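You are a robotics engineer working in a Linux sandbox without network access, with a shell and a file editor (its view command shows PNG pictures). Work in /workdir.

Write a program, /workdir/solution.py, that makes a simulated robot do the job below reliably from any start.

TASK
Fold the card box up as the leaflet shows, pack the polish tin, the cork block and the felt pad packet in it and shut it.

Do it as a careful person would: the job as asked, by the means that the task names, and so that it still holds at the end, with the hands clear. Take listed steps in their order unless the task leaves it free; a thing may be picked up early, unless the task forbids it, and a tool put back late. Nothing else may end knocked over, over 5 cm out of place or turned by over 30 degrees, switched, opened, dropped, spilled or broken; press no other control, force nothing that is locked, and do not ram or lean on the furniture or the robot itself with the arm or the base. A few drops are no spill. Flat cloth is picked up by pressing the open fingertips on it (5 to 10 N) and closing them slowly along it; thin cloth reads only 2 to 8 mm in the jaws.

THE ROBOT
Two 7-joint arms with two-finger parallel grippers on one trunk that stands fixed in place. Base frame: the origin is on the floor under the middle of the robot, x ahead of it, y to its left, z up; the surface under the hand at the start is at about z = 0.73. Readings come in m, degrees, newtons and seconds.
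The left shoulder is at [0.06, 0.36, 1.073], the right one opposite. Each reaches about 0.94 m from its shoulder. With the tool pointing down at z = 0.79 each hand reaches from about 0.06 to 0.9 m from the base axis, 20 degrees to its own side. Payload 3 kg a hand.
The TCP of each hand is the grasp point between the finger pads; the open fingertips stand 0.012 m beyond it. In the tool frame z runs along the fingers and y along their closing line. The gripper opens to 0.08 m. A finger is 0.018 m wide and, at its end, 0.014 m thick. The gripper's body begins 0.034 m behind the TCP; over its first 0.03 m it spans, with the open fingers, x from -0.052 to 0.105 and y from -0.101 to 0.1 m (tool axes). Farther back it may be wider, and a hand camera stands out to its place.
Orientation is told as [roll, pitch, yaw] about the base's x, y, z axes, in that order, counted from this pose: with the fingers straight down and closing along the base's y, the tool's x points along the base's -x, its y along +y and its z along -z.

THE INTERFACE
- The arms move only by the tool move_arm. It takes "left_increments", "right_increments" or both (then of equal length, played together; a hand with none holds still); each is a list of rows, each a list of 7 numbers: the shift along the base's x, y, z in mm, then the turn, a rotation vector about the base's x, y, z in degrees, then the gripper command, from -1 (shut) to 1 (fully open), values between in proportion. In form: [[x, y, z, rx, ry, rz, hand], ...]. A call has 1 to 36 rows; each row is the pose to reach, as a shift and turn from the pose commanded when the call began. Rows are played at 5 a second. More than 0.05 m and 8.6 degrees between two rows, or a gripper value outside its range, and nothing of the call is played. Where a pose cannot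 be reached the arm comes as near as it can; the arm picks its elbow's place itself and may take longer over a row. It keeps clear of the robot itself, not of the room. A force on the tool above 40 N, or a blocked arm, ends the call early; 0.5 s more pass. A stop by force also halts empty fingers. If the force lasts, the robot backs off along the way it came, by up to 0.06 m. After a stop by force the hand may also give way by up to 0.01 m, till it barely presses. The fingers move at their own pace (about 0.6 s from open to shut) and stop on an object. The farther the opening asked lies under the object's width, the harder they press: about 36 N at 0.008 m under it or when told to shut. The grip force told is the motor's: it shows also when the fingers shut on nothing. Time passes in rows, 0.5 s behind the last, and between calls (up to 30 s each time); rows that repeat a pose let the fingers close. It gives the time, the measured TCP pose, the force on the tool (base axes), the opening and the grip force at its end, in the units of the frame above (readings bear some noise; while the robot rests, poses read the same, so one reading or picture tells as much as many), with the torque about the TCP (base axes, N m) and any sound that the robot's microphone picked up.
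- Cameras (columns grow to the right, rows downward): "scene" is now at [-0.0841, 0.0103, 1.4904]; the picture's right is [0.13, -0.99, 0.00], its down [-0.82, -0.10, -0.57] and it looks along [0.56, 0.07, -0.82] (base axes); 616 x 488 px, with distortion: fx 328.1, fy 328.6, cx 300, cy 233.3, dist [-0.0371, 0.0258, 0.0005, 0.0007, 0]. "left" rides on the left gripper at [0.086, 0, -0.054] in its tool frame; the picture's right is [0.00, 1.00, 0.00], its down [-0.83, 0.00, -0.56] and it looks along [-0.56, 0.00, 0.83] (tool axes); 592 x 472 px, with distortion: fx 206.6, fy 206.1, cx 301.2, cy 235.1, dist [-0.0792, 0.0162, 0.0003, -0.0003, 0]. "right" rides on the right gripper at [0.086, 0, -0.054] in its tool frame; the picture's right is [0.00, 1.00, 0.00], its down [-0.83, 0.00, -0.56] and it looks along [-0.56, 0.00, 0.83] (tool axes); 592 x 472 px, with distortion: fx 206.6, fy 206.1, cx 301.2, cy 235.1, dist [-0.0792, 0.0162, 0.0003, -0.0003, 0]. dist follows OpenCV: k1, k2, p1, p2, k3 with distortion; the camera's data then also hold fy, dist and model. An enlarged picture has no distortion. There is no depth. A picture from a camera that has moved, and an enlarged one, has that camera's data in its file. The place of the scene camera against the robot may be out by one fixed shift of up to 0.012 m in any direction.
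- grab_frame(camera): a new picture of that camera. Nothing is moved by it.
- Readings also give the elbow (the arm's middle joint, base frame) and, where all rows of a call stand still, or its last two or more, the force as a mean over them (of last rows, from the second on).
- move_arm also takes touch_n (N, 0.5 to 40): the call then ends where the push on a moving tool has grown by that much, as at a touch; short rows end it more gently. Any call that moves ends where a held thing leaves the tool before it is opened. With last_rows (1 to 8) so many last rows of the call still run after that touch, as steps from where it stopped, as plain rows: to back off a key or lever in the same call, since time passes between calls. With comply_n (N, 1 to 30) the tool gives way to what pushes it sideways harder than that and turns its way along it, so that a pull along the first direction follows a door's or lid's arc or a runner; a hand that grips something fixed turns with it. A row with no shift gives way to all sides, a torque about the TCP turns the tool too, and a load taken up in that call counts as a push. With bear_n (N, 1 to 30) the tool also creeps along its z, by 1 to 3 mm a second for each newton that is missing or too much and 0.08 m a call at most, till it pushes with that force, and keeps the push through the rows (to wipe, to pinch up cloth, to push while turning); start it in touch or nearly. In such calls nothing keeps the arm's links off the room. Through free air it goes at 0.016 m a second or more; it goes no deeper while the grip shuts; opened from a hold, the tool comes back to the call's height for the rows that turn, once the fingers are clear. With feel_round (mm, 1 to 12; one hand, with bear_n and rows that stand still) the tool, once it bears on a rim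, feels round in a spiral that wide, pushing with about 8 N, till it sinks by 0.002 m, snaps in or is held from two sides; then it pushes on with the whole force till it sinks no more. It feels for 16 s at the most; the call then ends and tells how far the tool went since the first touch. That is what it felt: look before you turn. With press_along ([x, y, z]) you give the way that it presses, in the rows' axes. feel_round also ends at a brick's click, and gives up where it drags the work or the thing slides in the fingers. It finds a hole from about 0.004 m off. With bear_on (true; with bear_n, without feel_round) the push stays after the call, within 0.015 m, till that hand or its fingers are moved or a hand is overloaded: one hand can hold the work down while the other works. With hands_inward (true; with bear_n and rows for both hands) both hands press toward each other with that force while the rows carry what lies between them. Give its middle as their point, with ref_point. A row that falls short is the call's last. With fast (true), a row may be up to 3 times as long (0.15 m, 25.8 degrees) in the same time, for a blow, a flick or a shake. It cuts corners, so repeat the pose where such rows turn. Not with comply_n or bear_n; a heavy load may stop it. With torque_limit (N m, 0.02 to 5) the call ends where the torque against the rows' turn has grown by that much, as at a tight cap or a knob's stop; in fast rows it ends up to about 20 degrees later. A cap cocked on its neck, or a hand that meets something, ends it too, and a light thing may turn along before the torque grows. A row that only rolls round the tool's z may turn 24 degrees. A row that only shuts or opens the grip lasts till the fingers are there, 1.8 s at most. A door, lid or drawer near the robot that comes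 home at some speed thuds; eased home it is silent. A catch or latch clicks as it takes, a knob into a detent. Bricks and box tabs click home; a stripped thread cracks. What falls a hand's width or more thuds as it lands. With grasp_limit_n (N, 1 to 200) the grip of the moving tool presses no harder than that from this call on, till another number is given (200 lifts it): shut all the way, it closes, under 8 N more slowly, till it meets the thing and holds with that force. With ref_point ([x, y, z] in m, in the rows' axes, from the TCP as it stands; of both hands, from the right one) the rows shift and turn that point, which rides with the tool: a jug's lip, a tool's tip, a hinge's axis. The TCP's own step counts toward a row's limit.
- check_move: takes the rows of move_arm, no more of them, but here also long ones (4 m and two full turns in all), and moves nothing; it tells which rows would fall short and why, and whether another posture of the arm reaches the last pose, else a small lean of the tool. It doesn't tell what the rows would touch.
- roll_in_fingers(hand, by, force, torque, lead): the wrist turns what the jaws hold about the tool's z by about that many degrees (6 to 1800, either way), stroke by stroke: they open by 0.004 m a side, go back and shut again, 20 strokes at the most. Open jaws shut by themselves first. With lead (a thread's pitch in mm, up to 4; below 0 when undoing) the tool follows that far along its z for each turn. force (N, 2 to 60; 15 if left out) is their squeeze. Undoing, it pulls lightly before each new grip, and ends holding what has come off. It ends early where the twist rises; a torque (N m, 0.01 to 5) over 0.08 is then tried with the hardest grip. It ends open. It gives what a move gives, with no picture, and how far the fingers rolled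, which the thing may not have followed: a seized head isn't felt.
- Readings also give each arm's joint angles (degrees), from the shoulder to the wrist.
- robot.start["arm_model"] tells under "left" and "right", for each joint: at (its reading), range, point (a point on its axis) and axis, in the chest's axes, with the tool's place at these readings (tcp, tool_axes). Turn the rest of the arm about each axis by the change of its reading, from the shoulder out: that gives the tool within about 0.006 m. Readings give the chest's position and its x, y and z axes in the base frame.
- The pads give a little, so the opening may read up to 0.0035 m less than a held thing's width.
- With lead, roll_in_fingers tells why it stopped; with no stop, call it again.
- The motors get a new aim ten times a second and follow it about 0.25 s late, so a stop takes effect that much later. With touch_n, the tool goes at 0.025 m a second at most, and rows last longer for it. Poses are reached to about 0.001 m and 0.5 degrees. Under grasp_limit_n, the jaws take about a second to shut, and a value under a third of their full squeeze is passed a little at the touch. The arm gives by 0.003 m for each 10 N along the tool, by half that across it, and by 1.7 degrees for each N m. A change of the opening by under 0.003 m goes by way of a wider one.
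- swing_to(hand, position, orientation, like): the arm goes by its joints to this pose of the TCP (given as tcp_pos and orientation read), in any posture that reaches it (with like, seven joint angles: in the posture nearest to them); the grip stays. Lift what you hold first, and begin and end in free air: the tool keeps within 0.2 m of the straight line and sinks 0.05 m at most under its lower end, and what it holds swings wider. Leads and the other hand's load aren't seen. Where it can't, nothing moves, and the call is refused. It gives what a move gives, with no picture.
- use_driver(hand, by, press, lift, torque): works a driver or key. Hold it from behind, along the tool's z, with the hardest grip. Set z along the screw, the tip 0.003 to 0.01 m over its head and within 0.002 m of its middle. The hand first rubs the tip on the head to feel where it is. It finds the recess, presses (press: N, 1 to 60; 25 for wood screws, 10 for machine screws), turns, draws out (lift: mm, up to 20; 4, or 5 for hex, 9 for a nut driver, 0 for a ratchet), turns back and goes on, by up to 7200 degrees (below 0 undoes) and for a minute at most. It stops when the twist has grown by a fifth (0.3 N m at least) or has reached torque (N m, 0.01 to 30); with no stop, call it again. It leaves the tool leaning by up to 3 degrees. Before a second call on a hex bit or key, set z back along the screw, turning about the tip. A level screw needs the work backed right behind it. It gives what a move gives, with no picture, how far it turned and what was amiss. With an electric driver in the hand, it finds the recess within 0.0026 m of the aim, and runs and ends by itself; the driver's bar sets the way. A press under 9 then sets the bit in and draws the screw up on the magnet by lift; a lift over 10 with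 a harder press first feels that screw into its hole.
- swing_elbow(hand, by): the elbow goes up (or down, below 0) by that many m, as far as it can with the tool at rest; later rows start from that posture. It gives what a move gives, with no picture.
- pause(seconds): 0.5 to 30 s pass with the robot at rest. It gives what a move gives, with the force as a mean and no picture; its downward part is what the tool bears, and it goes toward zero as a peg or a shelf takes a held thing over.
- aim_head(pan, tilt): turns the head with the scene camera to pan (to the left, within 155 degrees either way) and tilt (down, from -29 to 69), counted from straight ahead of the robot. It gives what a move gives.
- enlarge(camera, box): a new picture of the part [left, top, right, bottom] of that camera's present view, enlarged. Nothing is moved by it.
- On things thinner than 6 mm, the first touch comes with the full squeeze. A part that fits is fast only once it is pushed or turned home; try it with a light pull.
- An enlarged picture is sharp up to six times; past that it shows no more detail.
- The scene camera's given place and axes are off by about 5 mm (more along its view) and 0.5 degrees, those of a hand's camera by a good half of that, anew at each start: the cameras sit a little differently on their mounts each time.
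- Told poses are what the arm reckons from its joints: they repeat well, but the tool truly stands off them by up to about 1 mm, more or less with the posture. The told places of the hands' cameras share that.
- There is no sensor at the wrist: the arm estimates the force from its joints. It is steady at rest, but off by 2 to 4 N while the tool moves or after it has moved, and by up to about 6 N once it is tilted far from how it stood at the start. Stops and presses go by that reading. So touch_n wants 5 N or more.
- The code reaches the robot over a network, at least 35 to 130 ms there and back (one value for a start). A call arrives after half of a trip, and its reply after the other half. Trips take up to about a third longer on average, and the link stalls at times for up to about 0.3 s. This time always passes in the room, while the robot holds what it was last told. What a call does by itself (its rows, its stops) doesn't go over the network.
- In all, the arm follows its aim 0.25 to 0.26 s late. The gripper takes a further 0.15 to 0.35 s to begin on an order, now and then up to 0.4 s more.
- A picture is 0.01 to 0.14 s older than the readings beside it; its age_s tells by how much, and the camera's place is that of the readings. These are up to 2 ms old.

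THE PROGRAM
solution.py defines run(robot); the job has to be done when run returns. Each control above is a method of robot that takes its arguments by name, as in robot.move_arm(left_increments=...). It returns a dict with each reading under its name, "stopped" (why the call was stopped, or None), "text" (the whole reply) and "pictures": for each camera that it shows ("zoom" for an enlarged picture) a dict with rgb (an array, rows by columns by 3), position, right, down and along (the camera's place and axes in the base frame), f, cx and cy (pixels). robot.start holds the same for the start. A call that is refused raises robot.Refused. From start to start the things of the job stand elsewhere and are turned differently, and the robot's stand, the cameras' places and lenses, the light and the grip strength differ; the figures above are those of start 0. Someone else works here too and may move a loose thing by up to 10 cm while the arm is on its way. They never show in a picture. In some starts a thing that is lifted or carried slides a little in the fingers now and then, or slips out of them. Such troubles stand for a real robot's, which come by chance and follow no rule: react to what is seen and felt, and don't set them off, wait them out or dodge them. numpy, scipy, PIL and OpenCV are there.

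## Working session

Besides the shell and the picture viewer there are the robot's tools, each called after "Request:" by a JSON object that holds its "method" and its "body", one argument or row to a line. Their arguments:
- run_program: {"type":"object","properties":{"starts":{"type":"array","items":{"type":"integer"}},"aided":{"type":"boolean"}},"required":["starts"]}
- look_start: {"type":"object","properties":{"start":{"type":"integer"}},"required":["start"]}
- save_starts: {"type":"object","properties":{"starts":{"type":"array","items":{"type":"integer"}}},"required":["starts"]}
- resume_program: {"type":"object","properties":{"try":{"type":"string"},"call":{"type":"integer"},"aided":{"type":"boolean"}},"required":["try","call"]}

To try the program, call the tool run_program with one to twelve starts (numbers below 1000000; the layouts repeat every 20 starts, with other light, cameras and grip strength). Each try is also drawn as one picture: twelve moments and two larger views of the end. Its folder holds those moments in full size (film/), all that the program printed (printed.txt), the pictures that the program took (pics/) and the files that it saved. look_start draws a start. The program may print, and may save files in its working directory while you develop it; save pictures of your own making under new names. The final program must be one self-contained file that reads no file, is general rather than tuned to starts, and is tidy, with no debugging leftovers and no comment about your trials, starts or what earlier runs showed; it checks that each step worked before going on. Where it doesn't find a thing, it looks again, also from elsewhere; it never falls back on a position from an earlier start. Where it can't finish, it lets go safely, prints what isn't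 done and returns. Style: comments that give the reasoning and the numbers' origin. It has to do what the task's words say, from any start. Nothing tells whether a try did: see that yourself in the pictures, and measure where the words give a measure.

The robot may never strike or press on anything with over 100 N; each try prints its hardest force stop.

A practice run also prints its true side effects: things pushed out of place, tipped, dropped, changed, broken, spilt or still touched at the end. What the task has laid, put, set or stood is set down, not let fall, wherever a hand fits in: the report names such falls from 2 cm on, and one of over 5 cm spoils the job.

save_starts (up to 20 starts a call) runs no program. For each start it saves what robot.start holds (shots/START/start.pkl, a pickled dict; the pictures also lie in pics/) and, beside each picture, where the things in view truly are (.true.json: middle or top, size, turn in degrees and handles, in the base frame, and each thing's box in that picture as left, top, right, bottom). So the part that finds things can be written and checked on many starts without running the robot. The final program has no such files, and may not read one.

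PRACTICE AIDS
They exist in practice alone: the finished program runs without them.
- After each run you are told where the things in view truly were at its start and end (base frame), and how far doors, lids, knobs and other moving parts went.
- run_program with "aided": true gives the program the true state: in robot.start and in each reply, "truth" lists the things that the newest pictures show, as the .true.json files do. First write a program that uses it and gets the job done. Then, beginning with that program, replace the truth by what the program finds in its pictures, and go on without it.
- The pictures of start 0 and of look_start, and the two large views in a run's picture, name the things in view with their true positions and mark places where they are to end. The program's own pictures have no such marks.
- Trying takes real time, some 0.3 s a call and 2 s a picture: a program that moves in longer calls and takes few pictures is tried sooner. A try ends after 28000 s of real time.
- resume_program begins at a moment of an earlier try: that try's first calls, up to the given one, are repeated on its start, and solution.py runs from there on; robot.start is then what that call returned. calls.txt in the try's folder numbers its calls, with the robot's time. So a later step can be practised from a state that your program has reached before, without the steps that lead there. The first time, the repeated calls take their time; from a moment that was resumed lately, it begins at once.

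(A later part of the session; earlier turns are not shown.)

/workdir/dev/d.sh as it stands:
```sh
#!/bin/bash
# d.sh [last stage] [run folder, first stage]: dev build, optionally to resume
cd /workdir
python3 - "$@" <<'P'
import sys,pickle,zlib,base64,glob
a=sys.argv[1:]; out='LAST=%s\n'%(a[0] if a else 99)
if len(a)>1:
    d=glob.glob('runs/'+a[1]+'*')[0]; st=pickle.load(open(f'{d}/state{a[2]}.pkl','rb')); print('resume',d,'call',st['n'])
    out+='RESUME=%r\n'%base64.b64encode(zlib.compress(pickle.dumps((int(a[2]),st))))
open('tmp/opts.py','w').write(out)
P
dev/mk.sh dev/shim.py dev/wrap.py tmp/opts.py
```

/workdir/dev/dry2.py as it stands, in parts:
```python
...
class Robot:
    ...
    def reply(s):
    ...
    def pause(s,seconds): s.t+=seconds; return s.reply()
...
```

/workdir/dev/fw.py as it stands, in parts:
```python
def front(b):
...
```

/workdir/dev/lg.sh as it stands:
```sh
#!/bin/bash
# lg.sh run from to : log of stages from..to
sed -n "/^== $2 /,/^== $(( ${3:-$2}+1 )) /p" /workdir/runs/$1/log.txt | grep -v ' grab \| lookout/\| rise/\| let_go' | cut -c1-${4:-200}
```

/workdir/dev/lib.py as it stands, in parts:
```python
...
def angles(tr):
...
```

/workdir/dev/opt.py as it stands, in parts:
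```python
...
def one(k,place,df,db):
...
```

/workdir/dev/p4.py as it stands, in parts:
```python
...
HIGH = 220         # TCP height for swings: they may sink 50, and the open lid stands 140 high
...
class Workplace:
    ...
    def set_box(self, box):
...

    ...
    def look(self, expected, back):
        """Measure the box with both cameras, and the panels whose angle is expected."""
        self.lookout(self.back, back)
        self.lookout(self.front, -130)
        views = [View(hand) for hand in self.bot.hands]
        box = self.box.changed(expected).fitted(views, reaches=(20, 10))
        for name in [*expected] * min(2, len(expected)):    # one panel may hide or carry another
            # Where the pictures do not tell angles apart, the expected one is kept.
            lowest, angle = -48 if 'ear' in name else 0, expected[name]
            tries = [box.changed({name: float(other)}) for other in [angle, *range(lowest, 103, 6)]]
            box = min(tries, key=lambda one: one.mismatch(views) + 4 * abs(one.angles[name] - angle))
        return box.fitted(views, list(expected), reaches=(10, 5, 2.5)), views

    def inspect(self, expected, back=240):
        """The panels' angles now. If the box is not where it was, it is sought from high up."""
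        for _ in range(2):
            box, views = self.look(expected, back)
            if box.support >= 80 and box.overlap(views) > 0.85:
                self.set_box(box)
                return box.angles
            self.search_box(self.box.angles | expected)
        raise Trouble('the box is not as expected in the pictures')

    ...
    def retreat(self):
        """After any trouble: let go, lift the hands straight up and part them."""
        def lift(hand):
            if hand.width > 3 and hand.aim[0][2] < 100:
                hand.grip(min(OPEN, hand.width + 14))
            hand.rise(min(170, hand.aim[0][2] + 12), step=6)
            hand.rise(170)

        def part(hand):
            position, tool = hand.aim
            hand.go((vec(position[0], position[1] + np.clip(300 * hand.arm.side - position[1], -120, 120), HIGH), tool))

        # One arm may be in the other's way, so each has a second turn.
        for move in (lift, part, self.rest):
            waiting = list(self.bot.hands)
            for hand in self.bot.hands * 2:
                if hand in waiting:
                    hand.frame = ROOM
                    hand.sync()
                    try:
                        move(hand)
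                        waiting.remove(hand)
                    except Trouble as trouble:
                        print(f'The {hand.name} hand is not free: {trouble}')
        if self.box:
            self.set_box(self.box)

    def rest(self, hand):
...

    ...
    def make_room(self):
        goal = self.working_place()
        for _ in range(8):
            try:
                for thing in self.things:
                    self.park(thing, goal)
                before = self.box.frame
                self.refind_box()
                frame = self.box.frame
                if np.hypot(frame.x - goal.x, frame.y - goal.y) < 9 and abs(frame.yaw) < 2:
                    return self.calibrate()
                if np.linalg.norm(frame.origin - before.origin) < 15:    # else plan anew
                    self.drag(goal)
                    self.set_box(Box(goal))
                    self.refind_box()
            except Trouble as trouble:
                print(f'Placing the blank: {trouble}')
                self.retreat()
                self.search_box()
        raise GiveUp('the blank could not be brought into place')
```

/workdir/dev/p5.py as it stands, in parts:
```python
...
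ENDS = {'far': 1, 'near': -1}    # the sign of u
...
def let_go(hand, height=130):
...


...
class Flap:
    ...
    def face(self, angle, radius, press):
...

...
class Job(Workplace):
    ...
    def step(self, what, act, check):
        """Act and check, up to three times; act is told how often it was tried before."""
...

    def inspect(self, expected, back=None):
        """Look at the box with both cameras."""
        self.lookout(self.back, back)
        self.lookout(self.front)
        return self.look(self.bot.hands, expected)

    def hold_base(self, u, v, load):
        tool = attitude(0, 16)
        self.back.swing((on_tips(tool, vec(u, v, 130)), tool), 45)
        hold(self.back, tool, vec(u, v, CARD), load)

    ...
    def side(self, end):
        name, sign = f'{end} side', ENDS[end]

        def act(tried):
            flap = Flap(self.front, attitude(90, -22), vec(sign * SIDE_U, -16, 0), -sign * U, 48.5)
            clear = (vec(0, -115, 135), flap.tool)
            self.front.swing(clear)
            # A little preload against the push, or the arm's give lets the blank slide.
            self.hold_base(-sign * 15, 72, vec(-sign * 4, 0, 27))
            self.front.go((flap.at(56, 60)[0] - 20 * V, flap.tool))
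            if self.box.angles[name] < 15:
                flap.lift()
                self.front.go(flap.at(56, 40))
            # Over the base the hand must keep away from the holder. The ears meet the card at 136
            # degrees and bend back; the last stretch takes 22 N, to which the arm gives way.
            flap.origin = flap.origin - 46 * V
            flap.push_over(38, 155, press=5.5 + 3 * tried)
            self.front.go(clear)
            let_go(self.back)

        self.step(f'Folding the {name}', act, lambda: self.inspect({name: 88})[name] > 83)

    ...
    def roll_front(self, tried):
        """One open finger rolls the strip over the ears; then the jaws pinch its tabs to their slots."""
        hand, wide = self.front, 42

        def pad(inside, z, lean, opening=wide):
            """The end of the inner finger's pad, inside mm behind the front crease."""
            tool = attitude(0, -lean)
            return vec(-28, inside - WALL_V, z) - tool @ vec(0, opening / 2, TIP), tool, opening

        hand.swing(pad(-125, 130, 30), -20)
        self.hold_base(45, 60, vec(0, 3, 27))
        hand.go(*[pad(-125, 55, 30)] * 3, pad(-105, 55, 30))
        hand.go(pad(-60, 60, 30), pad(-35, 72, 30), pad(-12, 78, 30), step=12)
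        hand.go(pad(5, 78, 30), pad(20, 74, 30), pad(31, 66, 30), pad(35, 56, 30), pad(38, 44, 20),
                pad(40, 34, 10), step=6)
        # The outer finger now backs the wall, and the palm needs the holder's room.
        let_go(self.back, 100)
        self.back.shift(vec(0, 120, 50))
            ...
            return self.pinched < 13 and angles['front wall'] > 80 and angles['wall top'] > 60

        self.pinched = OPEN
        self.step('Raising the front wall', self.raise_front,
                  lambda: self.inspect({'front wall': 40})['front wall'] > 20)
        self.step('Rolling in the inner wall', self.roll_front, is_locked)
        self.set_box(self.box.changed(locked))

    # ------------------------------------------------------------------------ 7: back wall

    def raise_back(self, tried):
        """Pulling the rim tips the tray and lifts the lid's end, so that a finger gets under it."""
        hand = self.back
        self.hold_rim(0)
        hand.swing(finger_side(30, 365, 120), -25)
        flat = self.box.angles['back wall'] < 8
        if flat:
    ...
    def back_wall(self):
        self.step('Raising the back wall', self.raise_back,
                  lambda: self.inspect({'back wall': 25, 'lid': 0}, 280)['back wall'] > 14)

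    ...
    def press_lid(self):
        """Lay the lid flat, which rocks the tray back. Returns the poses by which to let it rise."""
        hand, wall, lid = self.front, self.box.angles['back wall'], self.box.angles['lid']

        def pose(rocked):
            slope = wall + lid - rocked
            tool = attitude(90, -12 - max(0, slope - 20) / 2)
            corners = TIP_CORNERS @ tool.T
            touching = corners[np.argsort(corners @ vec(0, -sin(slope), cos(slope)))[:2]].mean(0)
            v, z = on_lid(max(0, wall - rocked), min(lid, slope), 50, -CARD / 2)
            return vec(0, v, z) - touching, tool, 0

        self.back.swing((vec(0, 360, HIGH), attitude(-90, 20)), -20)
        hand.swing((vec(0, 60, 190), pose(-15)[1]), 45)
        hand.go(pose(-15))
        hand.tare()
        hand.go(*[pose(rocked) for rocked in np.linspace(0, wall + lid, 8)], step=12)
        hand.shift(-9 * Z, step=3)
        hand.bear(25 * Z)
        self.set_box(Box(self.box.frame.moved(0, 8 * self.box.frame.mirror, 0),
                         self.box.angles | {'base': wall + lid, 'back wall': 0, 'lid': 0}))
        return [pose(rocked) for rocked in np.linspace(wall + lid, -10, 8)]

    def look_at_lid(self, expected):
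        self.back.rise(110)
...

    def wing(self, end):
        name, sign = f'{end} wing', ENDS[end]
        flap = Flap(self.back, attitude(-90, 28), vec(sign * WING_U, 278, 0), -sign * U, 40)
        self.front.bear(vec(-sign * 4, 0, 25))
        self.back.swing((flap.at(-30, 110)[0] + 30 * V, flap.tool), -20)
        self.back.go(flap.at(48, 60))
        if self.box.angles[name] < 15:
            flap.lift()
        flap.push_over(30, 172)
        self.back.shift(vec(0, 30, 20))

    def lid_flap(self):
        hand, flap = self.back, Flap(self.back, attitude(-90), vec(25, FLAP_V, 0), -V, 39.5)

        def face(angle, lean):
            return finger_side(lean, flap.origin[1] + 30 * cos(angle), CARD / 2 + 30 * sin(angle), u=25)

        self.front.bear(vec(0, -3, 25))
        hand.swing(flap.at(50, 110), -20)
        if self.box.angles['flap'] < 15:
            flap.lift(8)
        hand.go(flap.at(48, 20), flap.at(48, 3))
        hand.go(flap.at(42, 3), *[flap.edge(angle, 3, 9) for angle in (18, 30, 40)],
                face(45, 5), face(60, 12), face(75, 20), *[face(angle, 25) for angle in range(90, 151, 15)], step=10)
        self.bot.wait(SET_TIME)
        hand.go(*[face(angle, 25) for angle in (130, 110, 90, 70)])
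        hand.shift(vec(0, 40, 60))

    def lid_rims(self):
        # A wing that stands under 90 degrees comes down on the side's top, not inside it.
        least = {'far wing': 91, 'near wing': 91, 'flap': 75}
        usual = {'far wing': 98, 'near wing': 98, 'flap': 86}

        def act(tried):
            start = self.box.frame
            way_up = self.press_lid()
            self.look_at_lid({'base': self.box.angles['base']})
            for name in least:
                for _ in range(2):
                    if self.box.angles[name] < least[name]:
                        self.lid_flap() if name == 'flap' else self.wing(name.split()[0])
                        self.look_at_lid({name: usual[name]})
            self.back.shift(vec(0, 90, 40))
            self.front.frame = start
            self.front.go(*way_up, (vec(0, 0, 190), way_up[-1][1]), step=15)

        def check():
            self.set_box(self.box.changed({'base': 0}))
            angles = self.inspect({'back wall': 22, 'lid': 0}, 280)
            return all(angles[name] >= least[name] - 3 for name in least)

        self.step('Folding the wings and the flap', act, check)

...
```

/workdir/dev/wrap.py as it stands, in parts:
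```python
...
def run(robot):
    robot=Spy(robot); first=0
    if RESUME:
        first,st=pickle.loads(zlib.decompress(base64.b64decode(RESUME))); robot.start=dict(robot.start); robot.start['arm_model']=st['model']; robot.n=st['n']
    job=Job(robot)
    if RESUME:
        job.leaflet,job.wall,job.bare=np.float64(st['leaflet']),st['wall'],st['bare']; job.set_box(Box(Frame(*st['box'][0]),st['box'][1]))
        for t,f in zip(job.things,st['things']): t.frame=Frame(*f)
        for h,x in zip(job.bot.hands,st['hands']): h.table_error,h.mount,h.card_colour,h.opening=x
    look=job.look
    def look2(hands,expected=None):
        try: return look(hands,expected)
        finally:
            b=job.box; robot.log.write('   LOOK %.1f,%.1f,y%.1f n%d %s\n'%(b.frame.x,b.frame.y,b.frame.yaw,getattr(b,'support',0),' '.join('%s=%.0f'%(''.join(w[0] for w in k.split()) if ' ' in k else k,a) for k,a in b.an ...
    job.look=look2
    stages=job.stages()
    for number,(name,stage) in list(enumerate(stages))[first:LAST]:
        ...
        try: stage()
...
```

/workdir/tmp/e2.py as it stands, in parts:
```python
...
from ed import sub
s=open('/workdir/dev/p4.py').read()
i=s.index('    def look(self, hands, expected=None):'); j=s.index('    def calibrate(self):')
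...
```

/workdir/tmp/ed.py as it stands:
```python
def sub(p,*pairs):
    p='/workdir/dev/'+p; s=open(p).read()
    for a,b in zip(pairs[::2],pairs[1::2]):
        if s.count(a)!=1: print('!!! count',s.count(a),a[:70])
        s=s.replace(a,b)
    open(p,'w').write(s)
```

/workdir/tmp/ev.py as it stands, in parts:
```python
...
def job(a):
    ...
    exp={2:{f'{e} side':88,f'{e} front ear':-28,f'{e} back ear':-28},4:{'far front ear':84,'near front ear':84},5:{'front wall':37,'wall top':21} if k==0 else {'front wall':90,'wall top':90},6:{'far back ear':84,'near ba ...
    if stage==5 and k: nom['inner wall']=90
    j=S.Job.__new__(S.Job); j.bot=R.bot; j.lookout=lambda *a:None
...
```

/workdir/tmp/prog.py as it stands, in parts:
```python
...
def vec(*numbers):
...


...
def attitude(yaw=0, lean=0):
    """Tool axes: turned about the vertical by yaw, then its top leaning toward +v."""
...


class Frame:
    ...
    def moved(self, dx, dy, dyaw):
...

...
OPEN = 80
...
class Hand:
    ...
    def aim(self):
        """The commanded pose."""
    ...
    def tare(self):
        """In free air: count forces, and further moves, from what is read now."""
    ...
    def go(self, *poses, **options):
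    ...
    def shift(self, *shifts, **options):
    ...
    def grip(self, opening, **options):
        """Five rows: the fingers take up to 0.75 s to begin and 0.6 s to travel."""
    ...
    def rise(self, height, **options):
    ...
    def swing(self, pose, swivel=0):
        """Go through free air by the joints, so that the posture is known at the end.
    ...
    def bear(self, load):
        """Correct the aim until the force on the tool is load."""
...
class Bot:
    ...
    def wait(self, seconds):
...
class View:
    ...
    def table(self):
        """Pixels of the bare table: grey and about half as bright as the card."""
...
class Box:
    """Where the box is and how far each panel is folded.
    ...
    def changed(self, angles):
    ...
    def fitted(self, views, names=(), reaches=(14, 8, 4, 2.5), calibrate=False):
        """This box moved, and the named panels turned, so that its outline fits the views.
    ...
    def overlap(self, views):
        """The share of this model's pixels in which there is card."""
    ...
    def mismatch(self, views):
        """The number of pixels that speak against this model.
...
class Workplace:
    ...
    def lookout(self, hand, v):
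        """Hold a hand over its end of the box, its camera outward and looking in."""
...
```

View /workdir/tmp/m.png

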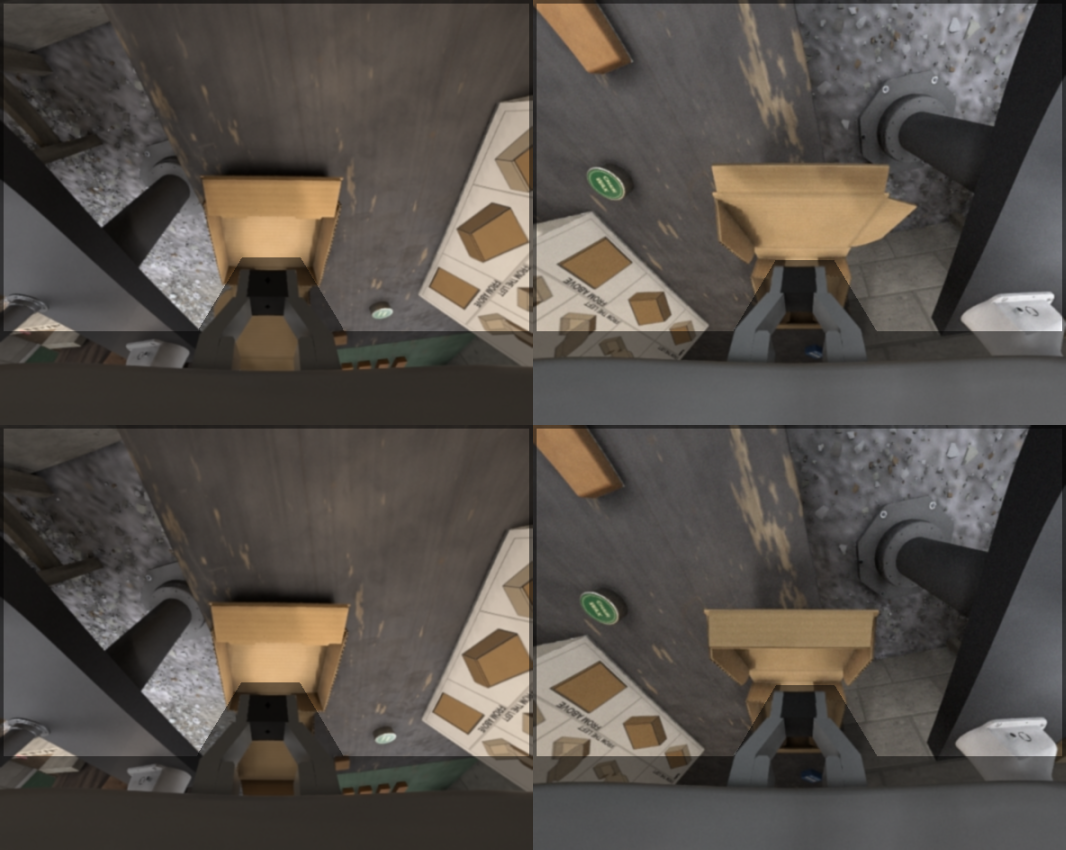

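```bash
cd /workdir; cat > tmp/e3.py <<'E'
import sys; sys.path.insert(0,'/workdir/tmp')
from ed import sub
s=open('/workdir/dev/p4.py').read()
i=s.index('        box = self.box.changed(expected).fitted(views, reaches=(20, 10))'); j=s.index('    def inspect(self')
s=s[:i]+'''        box = self.box.changed(expected)

        def best(name, others):
            """Where the pictures do not tell angles apart, the expected one is kept."""
            tries = [box.changed({name: float(angle)}) for angle in (expected[name], *others)]
            return min(tries, key=lambda one: one.mismatch(views) + 4 * abs(one.angles[name] - expected[name]))

        for name in expected:    # a fold that did not take at all would mislead the fit
            box = best(name, [self.box.angles[name]])
        box = box.fitted(views, reaches=(20, 10))
        for name in [*expected] * 2:    # one panel may hide or carry another
            box = best(name, range(-48 if 'ear' in name else 0, 103, 6))
        return box.fitted(views, list(expected), reaches=(10, 5, 2.5)), views

'''+s[j:]
open('/workdir/dev/p4.py','w').write(s)
E
python3 tmp/e3.py; sed -i "s/    if stage==5 and k: nom\['inner wall'\]=90/    if stage==5 and k: nom|={'front wall':37,'wall top':21}; exp['inner wall']=90\n    if stage==8: nom|={'back wall':25,'lid':12}/" tmp/ev.py;  python3 tmp/ev.py 034_start2 034_start0 034_start1 034_start14 | cut -c1-110
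```

```text
start2 2 148 d=[-1.2  1.3  0. ] n310 o0.97 86/86 -15/-15 -16/999
start0 2 96 d=[1.  0.8 0.3] n349 o1.00 90/89 -30/-30 -31/999
start1 2 113 d=[ 0.2 -0.5 -0.2] n340 o1.00 87/86 -19/-19 -19/999
start14 2 144 d=[-0.5  0.7 -0.3] n339 o1.00 88/87 -24/-24 -25/-24
start2 3 173 d=[-0.4  1.  -0.2] n260 o0.98 90/89 -31/-32 -33/999
start0 3 120 d=[0.5 1.4 0.2] n288 o0.99 90/999 -29/-30 -30/999
start1 3 138 d=[ 0.3 -0.3  0.1] n302 o0.99 91/999 -33/-33 -34/999
start14 3 170 d=[-0.4  1.   0.5] n314 o1.00 91/89 -31/-32 -33/999
start2 4 191 d=[-1.   1.3 -0.2] n226 o0.98 83/85 83/87
start0 4 138 d=[0.6 0.3 0.2] n295 o1.00 83/86 83/86
start1 4 157 d=[ 0.4 -0.4 -0. ] n270 o0.99 83/85 83/86
start14 4 188 d=[-0.5  0.6 -0.4] n294 o1.00 83/85 83/86
start2 5 211 d=[-0.6  1.8  0.6] n245 o0.99 34/36 23/21
start2 5 242 d=[-1.   1.2  0.5] n214 o0.98 87/89 84/90 90/89
start0 5 157 d=[ 0.4  0.5 -0.2] n333 o1.00 33/34 27/24
start0 5 187 d=[0.6 0.4 0.4] n234 o0.99 88/89 90/92 90/87
start1 5 176 d=[-0.7 -0.4  0.5] n270 o0.99 35/35 24/22
start1 5 212 d=[-1.5 -0.7 -0. ] n214 o0.98 91/90 84/70 90/108
start14 5 209 d=[-0.5  1.   0.3] n281 o1.00 36/38 20/17
start14 5 246 d=[ 14.8 -16.7 -18.5] n1 o0.29 60/88 6/66 0/90
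start14 5 265 d=[-0.3  0.7 -0.1] n338 o0.99 51/52 51/49 65/65
start14 5 286 d=[-0.5  1.  -0.4] n292 o0.99 35/41 83/50 30/65
start2 6 260 d=[-0.4  0.8  0.5] n286 o0.99 84/999 85/999
start0 6 207 d=[0.4 1.1 0.3] n312 o0.99 84/999 84/999
start1 6 231 d=[-0.6 -0.2  0.3] n251 o0.98 84/91 84/999
start2 7 278 d=[-0.5  0.6  0.2] n278 o0.97 25/999 13/12
start0 7 226 d=[ 0.8 -0.5  0.1] n289 o0.99 24/999 12/10
start1 7 248 d=[0.1 0.9 0.4] n216 o0.95 28/999 11/10
start2 8 328 d=[-0.9  0.8  0.2] n269 o0.98 2/1 98/98 99/99 19/999 9/8
start2 8 357 d=[-0.9  0.3 -0.4] n268 o0.98 2/1 98/98 99/99 19/999 9/8
start2 8 387 d=[-0.4  0.1  0.2] n264 o0.98 2/1 98/98 100/99 19/999 9/8
start0 8 274 d=[ 0.4 -0.4  0.3] n275 o0.99 2/1 99/99 100/98 19/999 8/7
start0 8 306 d=[ 0.3  0.6 -0.3] n271 o0.99 3/1 99/99 100/98 19/999 8/7
start0 8 337 d=[ 0.5 -0.3  0.2] n268 o0.99 2/1 99/99 100/98 19/999 8/7
start1 8 290 d=[-0.1 -0.2  0.3] n180 o1.00 3/1 99/98 0/0 22/999 7/6
start1 8 309 d=[ 0.6  0.2 -0.1] n164 o1.00 1/1 99/98 2/0 20/999 8/6
start1 8 353 d=[ 1.1 -0.4 -0.3] n196 o1.00 82/85 100/98 99/99 21/999 6/6
```

```bash
cd /workdir; cat > tmp/e4.py <<'E'
import sys; sys.path.insert(0,'/workdir/tmp')
from ed import sub
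s=open('/workdir/dev/p5.py').read()
def cut(a,b,new):
    global s
    i=s.index(a); j=s.index(b,i); s=s[:i]+new+s[j:]
cut('    def inspect(self, expected, back=None):','    def hold_base','')
cut("        self.step(f'Folding the {name}', act, lambda: self.inspect({name: 88})","    # ---",'''        expected = {name: 88, f'{end} front ear': -28, f'{end} back ear': -28}
        self.step(f'Folding the {name}', act, lambda: self.inspect(expected)[name] > 80)

''')
cut("        hand.swing(pad(-125, 130, 30), -20)","    # ------------------------------------------------------------------------ 7",'''        if self.box.angles['inner wall'] < 35:
            hand.swing(pad(-125, 130, 30), -20)
            self.hold_base(45, 60, vec(0, 3, 27))
            hand.go(*[pad(-125, 55, 30)] * 3, pad(-105, 55, 30))
            hand.go(pad(-60, 60, 30), pad(-35, 72, 30), pad(-12, 78, 30), step=12)
            hand.go(pad(5, 78, 30), pad(20, 74, 30), pad(31, 66, 30), pad(35, 56, 30), pad(38, 44, 20),
                    pad(40, 34, 10), step=6)
        else:    # a strip that has been rolled before stays curled and fits between the fingers
            hand.swing(pad(-40, 140, 20), -20)
            self.hold_base(45, 60, vec(0, 3, 27))
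            hand.go(*[pad(0, 90, 20, OPEN)] * 3, pad(40, 70, 20, OPEN), pad(40, 34, 20, OPEN), step=12)
            hand.go(*[pad(40, 34, 10, opening) for opening in (70, 60, 50, wide, wide)], step=6)
        # The outer finger now backs the wall, and the palm needs the holder's room.
        let_go(self.back, 100)
        self.back.shift(vec(0, 120, 50))
        hand.go(pad(40.5, 27, 0), pad(40.5, 8, 0), step=6)
        hand.tare()
        for _ in range(3):
            # Leaning inward brings the squeeze to the inner wall's foot, where the tabs are.
            hand.go(*[pad(30, 5, -8, 30)] * 4, *[pad(20, 4.5, -18, 26)] * 4)
            hand.go(*[(*pad(12, 4.5, -18, 18)[:2], 0)] * 15)
            hand.go(*[(*pad(8.3, 7, 0, 9.8)[:2], 0)] * 6)
            # Two layers with an ear between them are 9.8 thick; a tab off its slot makes it 18.
            if hand.width < 13:
                # The palm lies on the rim. It drives the tabs home if the jaws let the card slide.
                hand.grip(0, grasp_limit_n=12)
                for load in (20, 29):
                    if self.bot.clicks < 2:
                        hand.bear(load * Z)
                        self.bot.wait(1)
                hand.go(pad(8.3, 7, 0, 9.8)[:2], step=3, grasp_limit_n=200)
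            if self.bot.clicks >= 2:
                hand.grip(24)
                return hand.rise(130)
        # The inner wall springs out again and would hang on the finger: back the way that it came.
        hand.go(*[pad(40.5, 8, 0)] * 4, pad(40, 34, 10), *[pad(50, 50, 10, OPEN)] * 4, pad(50, 130, 10, OPEN), step=10)

    def front_wall(self):
        locked = {'front wall': 90, 'wall top': 90, 'inner wall': 90}
        self.step('Raising the front wall', self.raise_front,
                  lambda: self.inspect({'front wall': 36, 'wall top': 22})['front wall'] > 20)
        self.bot.clicks = 0    # each of the two tabs clicks as it locks
        self.step('Rolling in the inner wall', self.roll_front,
                  lambda: self.inspect(locked)['front wall'] > 80 and self.bot.clicks >= 2)
        self.set_box(self.box.changed(locked | {f'{end} {part}': 90 for end in ENDS for part in ('side', 'front ear')}))

''')
cut("        self.set_box(Box(self.box.frame.moved(0, 8","    def wing(",'''        return [pose(rocked) for rocked in np.linspace(wall + lid, -10, 8)]

''')
cut("        # A wing that stands under 90","        self.step('Folding the wings",'''        expected = {'flap': 86, 'far wing': 98, 'near wing': 98, 'back wall': 21, 'lid': 7}

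        def to_do():
            # A wing that stands under 90 degrees comes down on the side's top, not inside it.
            return [name for name in ('far wing', 'near wing', 'flap') if self.box.angles[name] < expected[name] - 9]

        def act(tried):
            way_up = self.press_lid()
            for name in to_do():
                self.lid_flap() if name == 'flap' else self.wing(name.split()[0])
            self.back.shift(vec(0, 90, 40))
            self.front.go(*way_up, (vec(0, 0, 190), way_up[-1][1]), step=15)

        def check():
            self.inspect(expected, 280)
            return not to_do()

''')
s=s.replace("self.inspect({'back wall': 25, 'lid': 0}, 280)","self.inspect({'back wall': 25, 'lid': 11}, 280)")
open('/workdir/dev/p5.py','w').write(s)
sub('p4.py','''        def part(hand):
            position, tool = hand.aim
            hand.go((vec(position[0], position[1] + np.clip(300 * hand.arm.side - position[1], -120, 120), HIGH), tool))

''','''        def part(hand):
            try:
                self.rest(hand)
            except Trouble:    # a swing is refused while the arms are close together
                hand.shift(50 * hand.arm.side * V)
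                self.rest(hand)

''','for move in (lift, part, self.rest):','for move in (lift, part):',
'np.hypot(frame.x - goal.x, frame.y - goal.y) < 9 and abs(frame.yaw) < 2','abs(frame.x - goal.x) < 9 and abs(frame.y - goal.y) < 15 and abs(frame.yaw) < 3',
'''            if hand.width > 3 and hand.aim[0][2] < 100:
                hand.grip(min(OPEN, hand.width + 14))''','''            if hand.width > 3 and hand.aim[0][2] < 100:
                hand.grip(min(OPEN, hand.width + 14), grasp_limit_n=200)''')
sub('wrap.py','''    look=job.look
    def look2(hands,expected=None):
        try: return look(hands,expected)
        finally:
            b=job.box; robot.log.write('   LOOK %.1f,%.1f,y%.1f n%d %s\\n'%(b.frame.x,b.frame.y,b.frame.yaw,getattr(b,'support',0),' '.join('%s=%.0f'%(''.join(w[0] for w in k.split()) if ' ' in k else k,a) for k,a in b.angles.items() if abs(a)>.5)))
''','''    look=job.look
    def look2(expected,back):
        b,vs=look(expected,back)
        robot.log.write('   LOOK %.1f,%.1f,y%.1f n%d o%.2f %s\\n'%(b.frame.x,b.frame.y,b.frame.yaw,b.support,b.overlap(vs),', '.join('%s %.0f'%(k,b.angles[k]) for k in expected)))
        return b,vs
''')
E
python3 tmp/e4.py; cat dev/dry2.py
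```

```text
# kinematic dry run of the whole program: min-norm IK, fake forces, fake vision
import sys,inspect; sys.path.insert(0,'/workdir/dev')
from vt import *
from scipy.spatial.transform import Rotation as Rot
SYM="opt" in sys.argv[0] or "g.py" in sys.argv[0]; ST=pickle.load(open('/workdir/shots/18/start.pkl','rb'))
ARM={h:S.Arm(h,ST) for h in('left','right')}
def ikstep(a,q,p,R,n=4):
    q=q.copy()
    for i in range(n):
        t,Q,P,A=a.forward(q); e=np.r_[(p-t)/1000,np.radians(S.rotation_between(Q,R))]
        J=np.vstack([np.cross(A,t-P).T/1000,A.T]); dq=J.T@np.linalg.solve(J@J.T+1e-5*np.eye(6),e)
        q=np.clip(q+np.degrees(dq)*min(1,.3/max(1e-9,abs(dq).max())),a.range[:,0],a.range[:,1])
        if abs(dq).max()<1e-3: break
    return q,np.linalg.norm(a.forward(q)[0]-p)
def balls(a,q):
    t,R,_,_=a.forward(q); z=R[:,2]
    return np.vstack([a.balls(q),np.c_[np.linspace(t-z*72-R[:,1]*72,t-z*72+R[:,1]*72,6),[37]*6],[[*(t+R@[88,0,-66]),24],[*(t+R@[55,0,-88]),18],[*(t+R@[-38,0,-65]),20]]])
class Robot:
    class Refused(Exception): pass
    def __init__(s):
        s.q={h:ARM[h].rest.copy() for h in ARM}; s.t=0; s.log=[]; s.pose={h:ARM[h].forward(s.q[h])[:2] for h in ARM}; s.w={h:80 for h in ARM}; s.held=0; s.n=0; s.start=dict(ST); s.start.update(s.reply()); s.job=None
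    def reply(s):
        r={'clock':s.t,'stopped':None,'text':''}; s.n+=1
        for h in ARM:
            p,R=s.pose[h]; r[h+'_tcp_pos']=list(p/1000); r[h+'_orientation']=list(Rot.from_matrix(R@S.DOWN).as_euler('xyz',degrees=True)); r[h+'_joint angles']=list(s.q[h]); r[h+'_ft_force']=[0,0,0]; r[h+'_grip_width']=max(s.w[h],s.held)/1000
        return r
    def note(s,err,swing=0):
        B={h:balls(ARM[h],s.q[h]) for h in ARM}; a,b=B['left'],B['right']
        d=np.linalg.norm(a[:,None,:3]-b[None,:,:3],axis=2)-a[:,None,3]-b[None,:,3]; d[-9:,-9:]=999
        both=np.vstack([a,b]); lf=99; bx=99
        if s.job and s.job.leaflet is not None:
            if not hasattr(s,'tree'): s.tree=S.cKDTree(s.job.leaflet)
            lf=min((s.tree.query(x[:-9,:3])[0]-x[:-9,3]).min() for x in(a,b))
            for h in ARM:
                t,R=ARM[h].forward(s.q[h])[:2]; P=S.hand_points(t,R,s.w[h])[::4]; lf=min(lf,s.tree.query(P,distance_upper_bound=60)[0].min())
                if swing==h:
                    if s.bt[0] is not s.job.box: s.bt=(s.job.box,S.cKDTree(s.job.box.points()))
                    bx=min(bx,s.bt[1].query(P,distance_upper_bound=99)[0].min())
        if swing:
            P=[S.hand_points(*ARM[h].forward(s.q[h])[:2],s.w[h])[::2] for h in ARM]; d[-1,-1]=S.cKDTree(P[0]).query(P[1],distance_upper_bound=99)[0].min()
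        s.log.append((s.tag,d.min(),-(abs(both[:,1])+both[:,3]).max() if SYM else -(a[:,1]+a[:,3]).max(),min(ARM[h].slack(s.q[h]) for h in ARM),-err,lf,bx))
    bt=(None,)
    def settag(s):
        f=[x.function for x in inspect.stack(0) if x.filename.endswith('prog.py') and x.function not in('call','play','move','go','shift','run','<lambda>','act','step','rise','swing','hold','lift','push_over','let_go','check','move_thing','<listcomp>','<genexpr>','feel_level','grip','is_locked','front_wall','back_wall','ear','make_room','lid_rims')]
        s.tag=s.stage+':'+'/'.join(f[::-1][:3])
    def move_arm(s,**k):
        s.settag(); W={h:k[h+'_increments'] for h in ARM if h+'_increments' in k}; P0=dict(s.pose); n=len(next(iter(W.values())))
        for i in range(n):
            e=0
            for h in W:
                r=W[h][i]; s.pose[h]=(P0[h][0]+r[:3],S.turn(r[3:6])@P0[h][1]); s.q[h],e1=ikstep(ARM[h],s.q[h],*s.pose[h]); e=max(e,e1); s.w[h]=(r[6]+1)*40
            if i%3==0 or i==n-1: s.note(e)
        s.t+=n/5+.6; return s.reply()
    def swing_to(s,hand,position,orientation,like):
        s.settag(); s.tag+='*'; q0=s.q[hand]; q1=np.array(like); s.pose[hand]=(np.array(position)*1000,Rot.from_euler('xyz',orientation,degrees=True).as_matrix()@S.DOWN)
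        for t in np.linspace(0,1,7)[1:]: s.q[hand]=q0+(q1-q0)*t; s.note(0,hand)
        s.t+=2; return s.reply()
    def pause(s,seconds): s.t+=seconds; return s.reply()
    def table(s):
        out={}
        for t,*x in s.log: out.setdefault(t,[]).append(x)
        return {t:np.min(x,0) for t,x in out.items()}
def force(h):
    fr=inspect.stack(0)[1]; L=fr.frame.f_locals
    if fr.function=='lift': return -10*L['self'].inward
    return np.array(L['load']) if np.ndim(L.get('load')) else S.vec(0,0,25 if fr.function=='push_over' else 0)
def dry(i,verbose=False,first=0,place=None):
    R=Replay('032_start%d'%i); vs=R.views(); r=Robot(); job=S.Job(r); r.job=job
    box=S.find_box(vs); S.learn_colours(vs,box); job.leaflet=S.find_leaflet(vs); job.wall=S.find_wall(vs)
    [t.find(vs,[job.leaflet]) for t in job.things]
    share,seen=S.table_map(vs,lambda v:v.table()|v.card()); job.bare=(cv2.erode(np.uint8((share>.7)&seen),np.ones((15,15)))>0)&(S.MAP[...,0]>=min([t.frame.x for t in job.things]+[box.frame.x-60]))
    job.set_box(box); keep=(S.View,S.Thing.find,S.find_box,S.Box.fitted,S.Hand.force)
    def find(t,*a,**k): fr=inspect.stack(0)[1]; r.held=t.size[1 if fr.frame.f_locals['yaw']%180==0 else 0] if fr.function=='take' else 0; return True
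    def fitted(b,*a,**k): b.support=999; return b
    def look(hands,expected=None): job.set_box(job.box.changed(expected or {})); return job.box.angles
    S.View=lambda h:None; S.Thing.find=find; S.find_box=lambda v:job.box; S.Box.fitted=fitted; job.look=look; S.Hand.force=property(force)
    r.stage='s'; next(job.overviews()); before=[t.frame for t in job.things]
    try:
        for k,(name,stage) in enumerate(job.stages()):
            r.stage='%d'%k
            if k==0: continue
            if k==1 and place: job.set_box(S.Box(S.Frame(*place))); job.leaflet=job.leaflet+[2000,0,0]; del r.tree; continue
            if place and 'packing' in name: continue
            stage()
            if k==1: print(i,'goal',job.box.frame.origin[:2],'wall',job.wall,*['%s %d,%d>%d,%d'%(t.name[:4],b.x,b.y,t.frame.x,t.frame.y) for t,b in zip(job.things,before) if b is not t.frame])
    except (S.GiveUp,S.Trouble) as e: print('  FAILED',name,e)
    S.View,S.Thing.find,S.find_box,S.Box.fitted,S.Hand.force=keep
    print('  t %.0f calls %d ymax %.0f'%(r.t,r.n,-min(l[2] for l in r.log)))
    for t,x in r.table().items():
        if verbose or x[0]<16 or -x[1]>(570 if place else job.wall-15) or x[2]<4 or x[3]<-2 or x[4]<8 or x[5]<15: print('   ',t,'gap %.0f ymax %.0f slack %.0f err %.0f leaf %.0f box %.0f'%(x[0],-x[1],x[2],-x[3],x[4],x[5]))
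if __name__=='__main__':
    for a in eval(sys.argv[1]):
        if isinstance(a,tuple): print(a); dry(0,len(sys.argv)>2,place=a)
        else: dry(a,len(sys.argv)>2)
```

```bash
cd /workdir; python3 - <<'E'
import sys; sys.path.insert(0,'/workdir/tmp')
from ed import sub
sub('p5.py',"            if self.bot.clicks >= 2:\n","            if self.bot.clicks:\n","> 80 and self.bot.clicks >= 2)","> 80 and self.bot.clicks)")
sub('dry2.py',"    def look(hands,expected=None): job.set_box(job.box.changed(expected or {})); return job.box.angles",
"    def look(expected,back=240): job.lookout(job.back,back); job.lookout(job.front,-130); job.set_box(job.box.changed(expected)); return job.box.angles","job.look=look","job.inspect=look",
"    def pause(s,seconds): s.t+=seconds; return s.reply()","    def pause(s,seconds): s.t+=seconds; return s.reply()|{'text':'heard: click'}")
E
python3 dev/dry2.py "[1,0]" && dev/d.sh
```

```text
1 goal [530. 110.] wall 705.0 cork 661,-219>660,-370
  t 553 calls 269 ymax 599
    8:wing* gap 66 ymax 470 slack 26 err -0 leaf 288 box 1
    8:wing gap 6 ymax 470 slack 20 err 0 leaf 167 box 99
    8:lid_flap* gap 73 ymax 470 slack 28 err -0 leaf 301 box 8
    8:lid_flap gap 6 ymax 470 slack 38 err 0 leaf 278 box 99
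0 goal [ 405. -110.] wall 645.0 cork 361,-336>380,-410
  t 549 calls 269 ymax 576
    1:park/take* gap 382 ymax 495 slack 1 err -0 leaf 319 box 99
    1:park/take gap 419 ymax 495 slack 1 err 0 leaf 399 box 99
    4:ears gap 44 ymax 480 slack 3 err 0 leaf 208 box 99
    8:wing* gap 49 ymax 517 slack 6 err -0 leaf 256 box 1
    8:wing gap -2 ymax 470 slack 5 err 0 leaf 179 box 99
    8:lid_flap* gap 52 ymax 469 slack 7 err -0 leaf 256 box 7
    8:lid_flap gap -13 ymax 518 slack 15 err 0 leaf 256 box 99
```

```bash
cd /workdir; cat dev/opt.py; python3 dev/opt.py 8 "[0,10,20]" "[0,-10,-20]" 2>&1 | tail -30
```

```text
# swivel scan for one stage: opt.py stage "front offsets" "back offsets"
import sys; sys.path.insert(0,'/workdir/dev')
from dry2 import *
PRE={'2':{}, '3':{'far side':93},'7':{},'8':{'back wall':25},'13':{'back wall':22}}
def one(k,place,df,db):
    r=Robot(); job=S.Job(r); r.job=job; r.stage=str(k)
    job.set_box(S.Box(S.Frame(*place),PRE.get(str(k))))
    def look(hands,expected=None): job.set_box(job.box.changed(expected or {})); return job.box.angles
    job.look=look; S.Hand.force=property(force); job.retreat=lambda:1/0
    job.inspect({}); r.log=[]
    sw=S.Hand.swing
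    S.print=lambda *a:0
    def swing(h,pose,swivel=0):
        if inspect.stack(0)[1].function!='lookout': swivel+=df if h is job.front else db
        return sw(h,pose,swivel)
    S.Hand.swing=swing
    try: job.stages()[k][1]()
    except (S.GiveUp,S.Trouble,ZeroDivisionError) as e: return None
    finally: S.Hand.swing=sw
    one.r=r
    return np.min([l[1:] for l in r.log],0)
if __name__=='__main__':
  k=int(sys.argv[1]); PL=eval(sys.argv[4]) if len(sys.argv)>4 else [(530,-110,0,1),(465,-110,0,1),(402,-110,0,1)]
  for df in eval(sys.argv[2]):
    for db in eval(sys.argv[3]):
        o=[one(k,p,df,db) for p in PL]
        print(k,'%3d %3d'%(df,db),' | '.join('   --  ' if x is None else 'g%3.0f y%3.0f s%2.0f e%2.0f'%(x[0],-x[1],x[2],-x[3]) for x in o))
Traceback (most recent call last):
  File "/workdir/dev/opt.py", line 26, in <module>
    o=[one(k,p,df,db) for p in PL]
       ~~~^^^^^^^^^^^
  File "/workdir/dev/opt.py", line 10, in one
    job.inspect({}); r.log=[]
    ~~~~~~~~~~~^^^^
  File "/workdir/tmp/prog.py", line 953, in inspect
    box, views = self.look(expected, back)
                 ~~~~~~~~~^^^^^^^^^^^^^^^^
  File "/workdir/dev/opt.py", line 8, in look
    def look(hands,expected=None): job.set_box(job.box.changed(expected or {})); return job.box.angles
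                                               ~~~~~~~~~~~~~~~^^^^^^^^^^^^^^^^
  File "/workdir/tmp/prog.py", line 550, in changed
    return Box(self.frame, self.angles | angles)
                           ~~~~~~~~~~~~^~~~~~~~
TypeError: unsupported operand type(s) for |: 'dict' and 'int'
```

```bash
cd /workdir; python3 - <<'E'
import sys; sys.path.insert(0,'/workdir/tmp')
from ed import sub
sub('opt.py',"    def look(hands,expected=None): job.set_box(job.box.changed(expected or {})); return job.box.angles",
"    def look(expected,back=240): job.lookout(job.back,back); job.lookout(job.front,-130); job.set_box(job.box.changed(expected)); return job.box.angles","job.look=look","job.inspect=look","'8':{'back wall':25}","'8':{'back wall':25,'lid':11}")
E
python3 dev/opt.py 8 "[0,10,20]" "[0,-10,-20]" "[(530,-110,0,1),(465,-110,0,1),(402,-110,0,1),(402,-125,3,1),(402,-95,-3,1)]" 2>&1 | tail -30; dev/lg.sh 034_start1 8 8 130 | grep -B3 -A9 lid_flap | tail -24
```

```text
8   0   0 g  6 y509 s20 e 0 | g -3 y509 s12 e 0 | g-14 y534 s 5 e 0 | g-20 y549 s 5 e 0 | g -7 y523 s 4 e 0
8   0 -10 g  4 y509 s20 e 0 | g -6 y513 s12 e 0 | g-16 y558 s 5 e 0 | g-24 y572 s 5 e 0 | g -7 y544 s 4 e 0
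8   0 -20 g  4 y509 s20 e 0 | g -5 y530 s12 e 0 | g-15 y584 s 5 e 0 | g-24 y599 s 4 e 0 | g -4 y568 s 4 e 0
8  10   0 g 16 y509 s20 e 0 | g  4 y509 s12 e 0 | g -9 y534 s 5 e 0 | g-15 y549 s 5 e 0 | g -2 y523 s 4 e 0
8  10 -10 g 13 y509 s20 e 0 | g  1 y513 s12 e 0 | g-11 y558 s 5 e 0 | g-19 y572 s 5 e 0 | g -2 y544 s 4 e 0
8  10 -20 g  9 y509 s20 e 0 | g  1 y530 s12 e 0 | g-10 y584 s 5 e 0 | g-19 y599 s 4 e 0 | g  0 y568 s 4 e 0
8  20   0 g 33 y530 s20 e 0 | g 10 y509 s12 e 0 | g -3 y534 s 5 e 0 | g -9 y549 s 5 e 0 | g  3 y523 s 4 e 0
8  20 -10 g 21 y530 s20 e 0 | g  7 y513 s12 e 0 | g -6 y558 s 5 e 0 | g-13 y572 s 5 e 0 | g  2 y544 s 4 e 0
8  20 -20 g  9 y530 s20 e 0 | g  7 y530 s12 e 0 | g -5 y584 s 5 e 0 | g-14 y599 s 4 e 0 | g  1 y568 s 4 e 0
331  wing R(398,-185,120.3) F 2,-2,25|4,0,-2  
332 swin look_at_lid/lid_rims R(469,-197,159.9) F 1,-2,25|1,1,-1  
   LOOK 539.5,95.3,y-13.1 n61 base=25 fw=90 wt=90 iw=90 fs=78 ffe=84 fbe=78 fw=98 ns=98 nfe=96 nbe=95 nw=118
334  bear/lid_flap L(492,-82,16.5) F 0,0,24|1,0,-2  
335 swin lid_flap/lid_rims R(480,-273,122.9) F 0,0,24|0,0,0  
336  lift/lid_flap R(481,-265,12.6) F -1,2,24|0,0,-1  
337  lift/lid_flap R(482,-262,12.8) F -1,2,24|-2,-12,0  
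338  lift/lid_flap R(484,-255,33.4) F 0,3,24|-3,-15,5  box=538,88,y167,t24 fl=35
339  lift/lid_flap R(479,-272,13.4) F -1,2,24|2,2,0  fl=13
340  lift/lid_flap R(485,-248,37.1) F -1,2,24|1,-4,-2  fl=52
341  lid_flap R(480,-272,15.7) F -2,2,25|1,0,0  fl=23
342  lid_flap R(496,-204,26.1) F -2,3,26|4,-1,2  fl=147 lid=3
343 paus lid_flap/lid_rims L(492,-81,16.5) R(496,-204,26.1) F -1,2,25|4,-1,2  
344  lid_flap R(487,-240,37.1) F -1,2,25|3,0,-2  fl=85
345  lid_flap R(479,-279,97.5) F -1,2,24|3,1,-1  
347 swin look_at_lid/lid_rims R(472,-197,160.7) F -1,1,23|2,1,0  
   LOOK 529.3,98.0,y-12.8 n119 base=25 fw=90 wt=90 iw=90 flap=79 fs=78 ffe=84 fbe=78 fw=84 ns=98 nfe=96 nbe=95 nw=118
349   R(451,-284,199.8) F -2,3,25|2,1,-1  
350   L(539,109,190.0) F -1,0,0|1,2,-1  box=540,96,y167,t0
   LOOK 537.0,110.1,y-13.1 n240 fw=90 wt=90 iw=90 bw=15 lid=9 flap=79 fs=79 ffe=84 fbe=78 fw=77 ns=97 nfe=96 nbe=95 nw=101
355  part/retreat L(557,300,220.0) F -2,0,0|3,0,-1  
356  part/retreat R(467,-295,220.9) F -2,-1,0|3,0,0  
357 swin rest/retreat L(380,330,319.8) F -1,-1,-2|2,-1,-1  
358 swin rest/retreat R(381,-329,320.0) F -1,-2,-2|1,1,-2  
```

```bash
cd /workdir; python3 - <<'E'
import sys; sys.path.insert(0,'/workdir/tmp')
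from ed import sub
sub('p5.py',"tool = attitude(90, -12 - max(0, slope - 20) / 2)","tool = attitude(90, -20 - max(0, slope - 36) / 2)",
"face(45, 5), face(60, 12), face(75, 20), *[face(angle, 25) for angle in range(90, 151, 15)], step=10)","face(45, 7), face(60, 16), face(75, 25), *[face(angle, 32) for angle in range(90, 151, 15)], step=10)",
"hand.go(*[face(angle, 25) for angle in (130, 110, 90, 70)])","hand.go(*[face(angle, 32) for angle in (130, 110, 90, 70)])")
E
cat > tmp/opt2.py <<'E'
import sys; sys.path.insert(0,'/workdir/dev')
from opt import *
for df in (0,15,30):
  for p in [(530,-110,0,1),(402,-110,0,1),(402,-125,0,1),(402,-110,3,1),(402,-110,-3,1)]:
    one(8,p,df,0); print(df,p,' '.join('%s g%.0f y%.0f s%.0f'%(t[2:],x[0],-x[1],x[2]) for t,x in one.r.table().items() if x[0]<40))
E
python3 tmp/opt2.py
```

```text
0 (530, -110, 0, 1) wing g17 y475 s20 lid_flap g14 y497 s38
0 (402, -110, 0, 1) wing g-2 y470 s5 lid_flap g-20 y562 s14
0 (402, -125, 0, 1) wing g-10 y470 s6 lid_flap g-24 y562 s15
0 (402, -110, 3, 1) wing g-5 y471 s3 lid_flap g-21 y603 s11
0 (402, -110, -3, 1) wing g0 y470 s6 lid_flap g-18 y528 s18
15 (530, -110, 0, 1) wing g39 y477 s20 lid_flap g36 y497 s38
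15 (402, -110, 0, 1) wing g9 y470 s5 lid_flap g-7 y562 s14
15 (402, -125, 0, 1) wing g2 y472 s6 lid_flap g-11 y562 s15
15 (402, -110, 3, 1) wing g6 y471 s3 lid_flap g-9 y603 s11
15 (402, -110, -3, 1) wing g12 y470 s6 lid_flap g-5 y528 s18
30 (530, -110, 0, 1) 
30 (402, -110, 0, 1) wing g19 y471 s5 lid_flap g3 y562 s14
30 (402, -125, 0, 1) wing g11 y473 s6 lid_flap g-2 y562 s15
30 (402, -110, 3, 1) wing g16 y472 s3 lid_flap g2 y603 s11
30 (402, -110, -3, 1) wing g21 y471 s6 lid_flap g4 y528 s18
```

```bash
cd /workdir; python3 - <<'E'
import sys; sys.path.insert(0,'/workdir/tmp')
from ed import sub
sub('p5.py',"face(45, 7), face(60, 16), face(75, 25), *[face(angle, 32) for angle in range(90, 151, 15)], step=10)","face(45, 5), face(60, 12), face(75, 20), *[face(angle, 25) for angle in range(90, 151, 15)], step=10)",
"hand.go(*[face(angle, 32) for angle in (130, 110, 90, 70)])","hand.go(*[face(angle, 25) for angle in (130, 110, 90, 70)])")
E
cat > tmp/opt2.py <<'E'
import sys; sys.path.insert(0,'/workdir/dev')
from opt import *
for df,db in ((20,0),(30,0),(30,15),(30,-15),(40,0)):
  for p in [(530,-110,0,1),(402,-110,0,1),(402,-120,3,1)]:
    x=one(8,p,df,db); print(df,db,p,'FAIL' if x is None else ' '.join('%s g%.0f y%.0f s%.0f'%(t[2:],x[0],-x[1],x[2]) for t,x in one.r.table().items() if x[0]<40 or x[2]<10 or -x[1]>540))
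E
python3 tmp/opt2.py
```

```text
20 0 (530, -110, 0, 1) 
20 0 (402, -110, 0, 1) press_lid* g195 y534 s10 press_lid g131 y534 s10 wing* g64 y519 s5 wing g13 y471 s5 lid_flap* g66 y471 s7 lid_flap g-2 y520 s14
20 0 (402, -120, 3, 1) press_lid* g202 y546 s6 press_lid g124 y546 s6 wing* g57 y530 s4 wing g6 y472 s4 lid_flap* g61 y472 s6 lid_flap g-7 y550 s12
30 0 (530, -110, 0, 1) press_lid* g196 y597 s34 press_lid g171 y580 s34  g179 y627 s36 lookout* g209 y627 s35
30 0 (402, -110, 0, 1) press_lid* g194 y534 s10 press_lid g137 y534 s10 wing* g69 y519 s5 wing g19 y471 s5 lid_flap* g71 y471 s7 lid_flap g3 y520 s14
30 0 (402, -120, 3, 1) press_lid* g201 y546 s6 press_lid g129 y546 s6 wing* g61 y530 s4 wing g10 y473 s4 lid_flap* g65 y473 s6 lid_flap g-2 y550 s12
30 15 (530, -110, 0, 1) press_lid* g196 y597 s34 press_lid g171 y580 s34  g179 y627 s36 lookout* g209 y627 s35
30 15 (402, -110, 0, 1) wing* g69 y493 s6 wing g21 y476 s5 lid_flap* g71 y476 s7 lid_flap g18 y578 s13  g156 y580 s13 lookout* g148 y551 s12
30 15 (402, -120, 3, 1) press_lid* g189 y509 s7 press_lid g129 y509 s7 wing* g61 y500 s4 wing g14 y475 s4 lid_flap* g64 y476 s6 lid_flap g18 y597 s9  g151 y614 s8 lookout* g159 y585 s9
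30 -15 (530, -110, 0, 1) press_lid* g196 y597 s33 press_lid g171 y580 s33  g179 y627 s36 lookout* g209 y627 s35
30 -15 (402, -110, 0, 1) press_lid* g207 y571 s9 press_lid g137 y571 s9 wing* g69 y549 s5 wing g15 y484 s5 lid_flap* g72 y479 s7 lid_flap g-2 y480 s15
30 -15 (402, -120, 3, 1) press_lid* g218 y586 s6 press_lid g129 y586 s6 wing* g61 y563 s4 wing g5 y479 s5 lid_flap* g66 y477 s6 lid_flap g-9 y480 s12
40 0 (530, -110, 0, 1) press_lid* g196 y633 s21 press_lid g171 y620 s12  g179 y669 s12 lookout* g200 y669 s23
40 0 (402, -110, 0, 1) press_lid* g189 y534 s10 press_lid g77 y534 s10 wing* g18 y519 s5 wing g-37 y470 s5 lid_flap* g10 y469 s7 lid_flap g-57 y520 s14
40 0 (402, -120, 3, 1) FAIL
```

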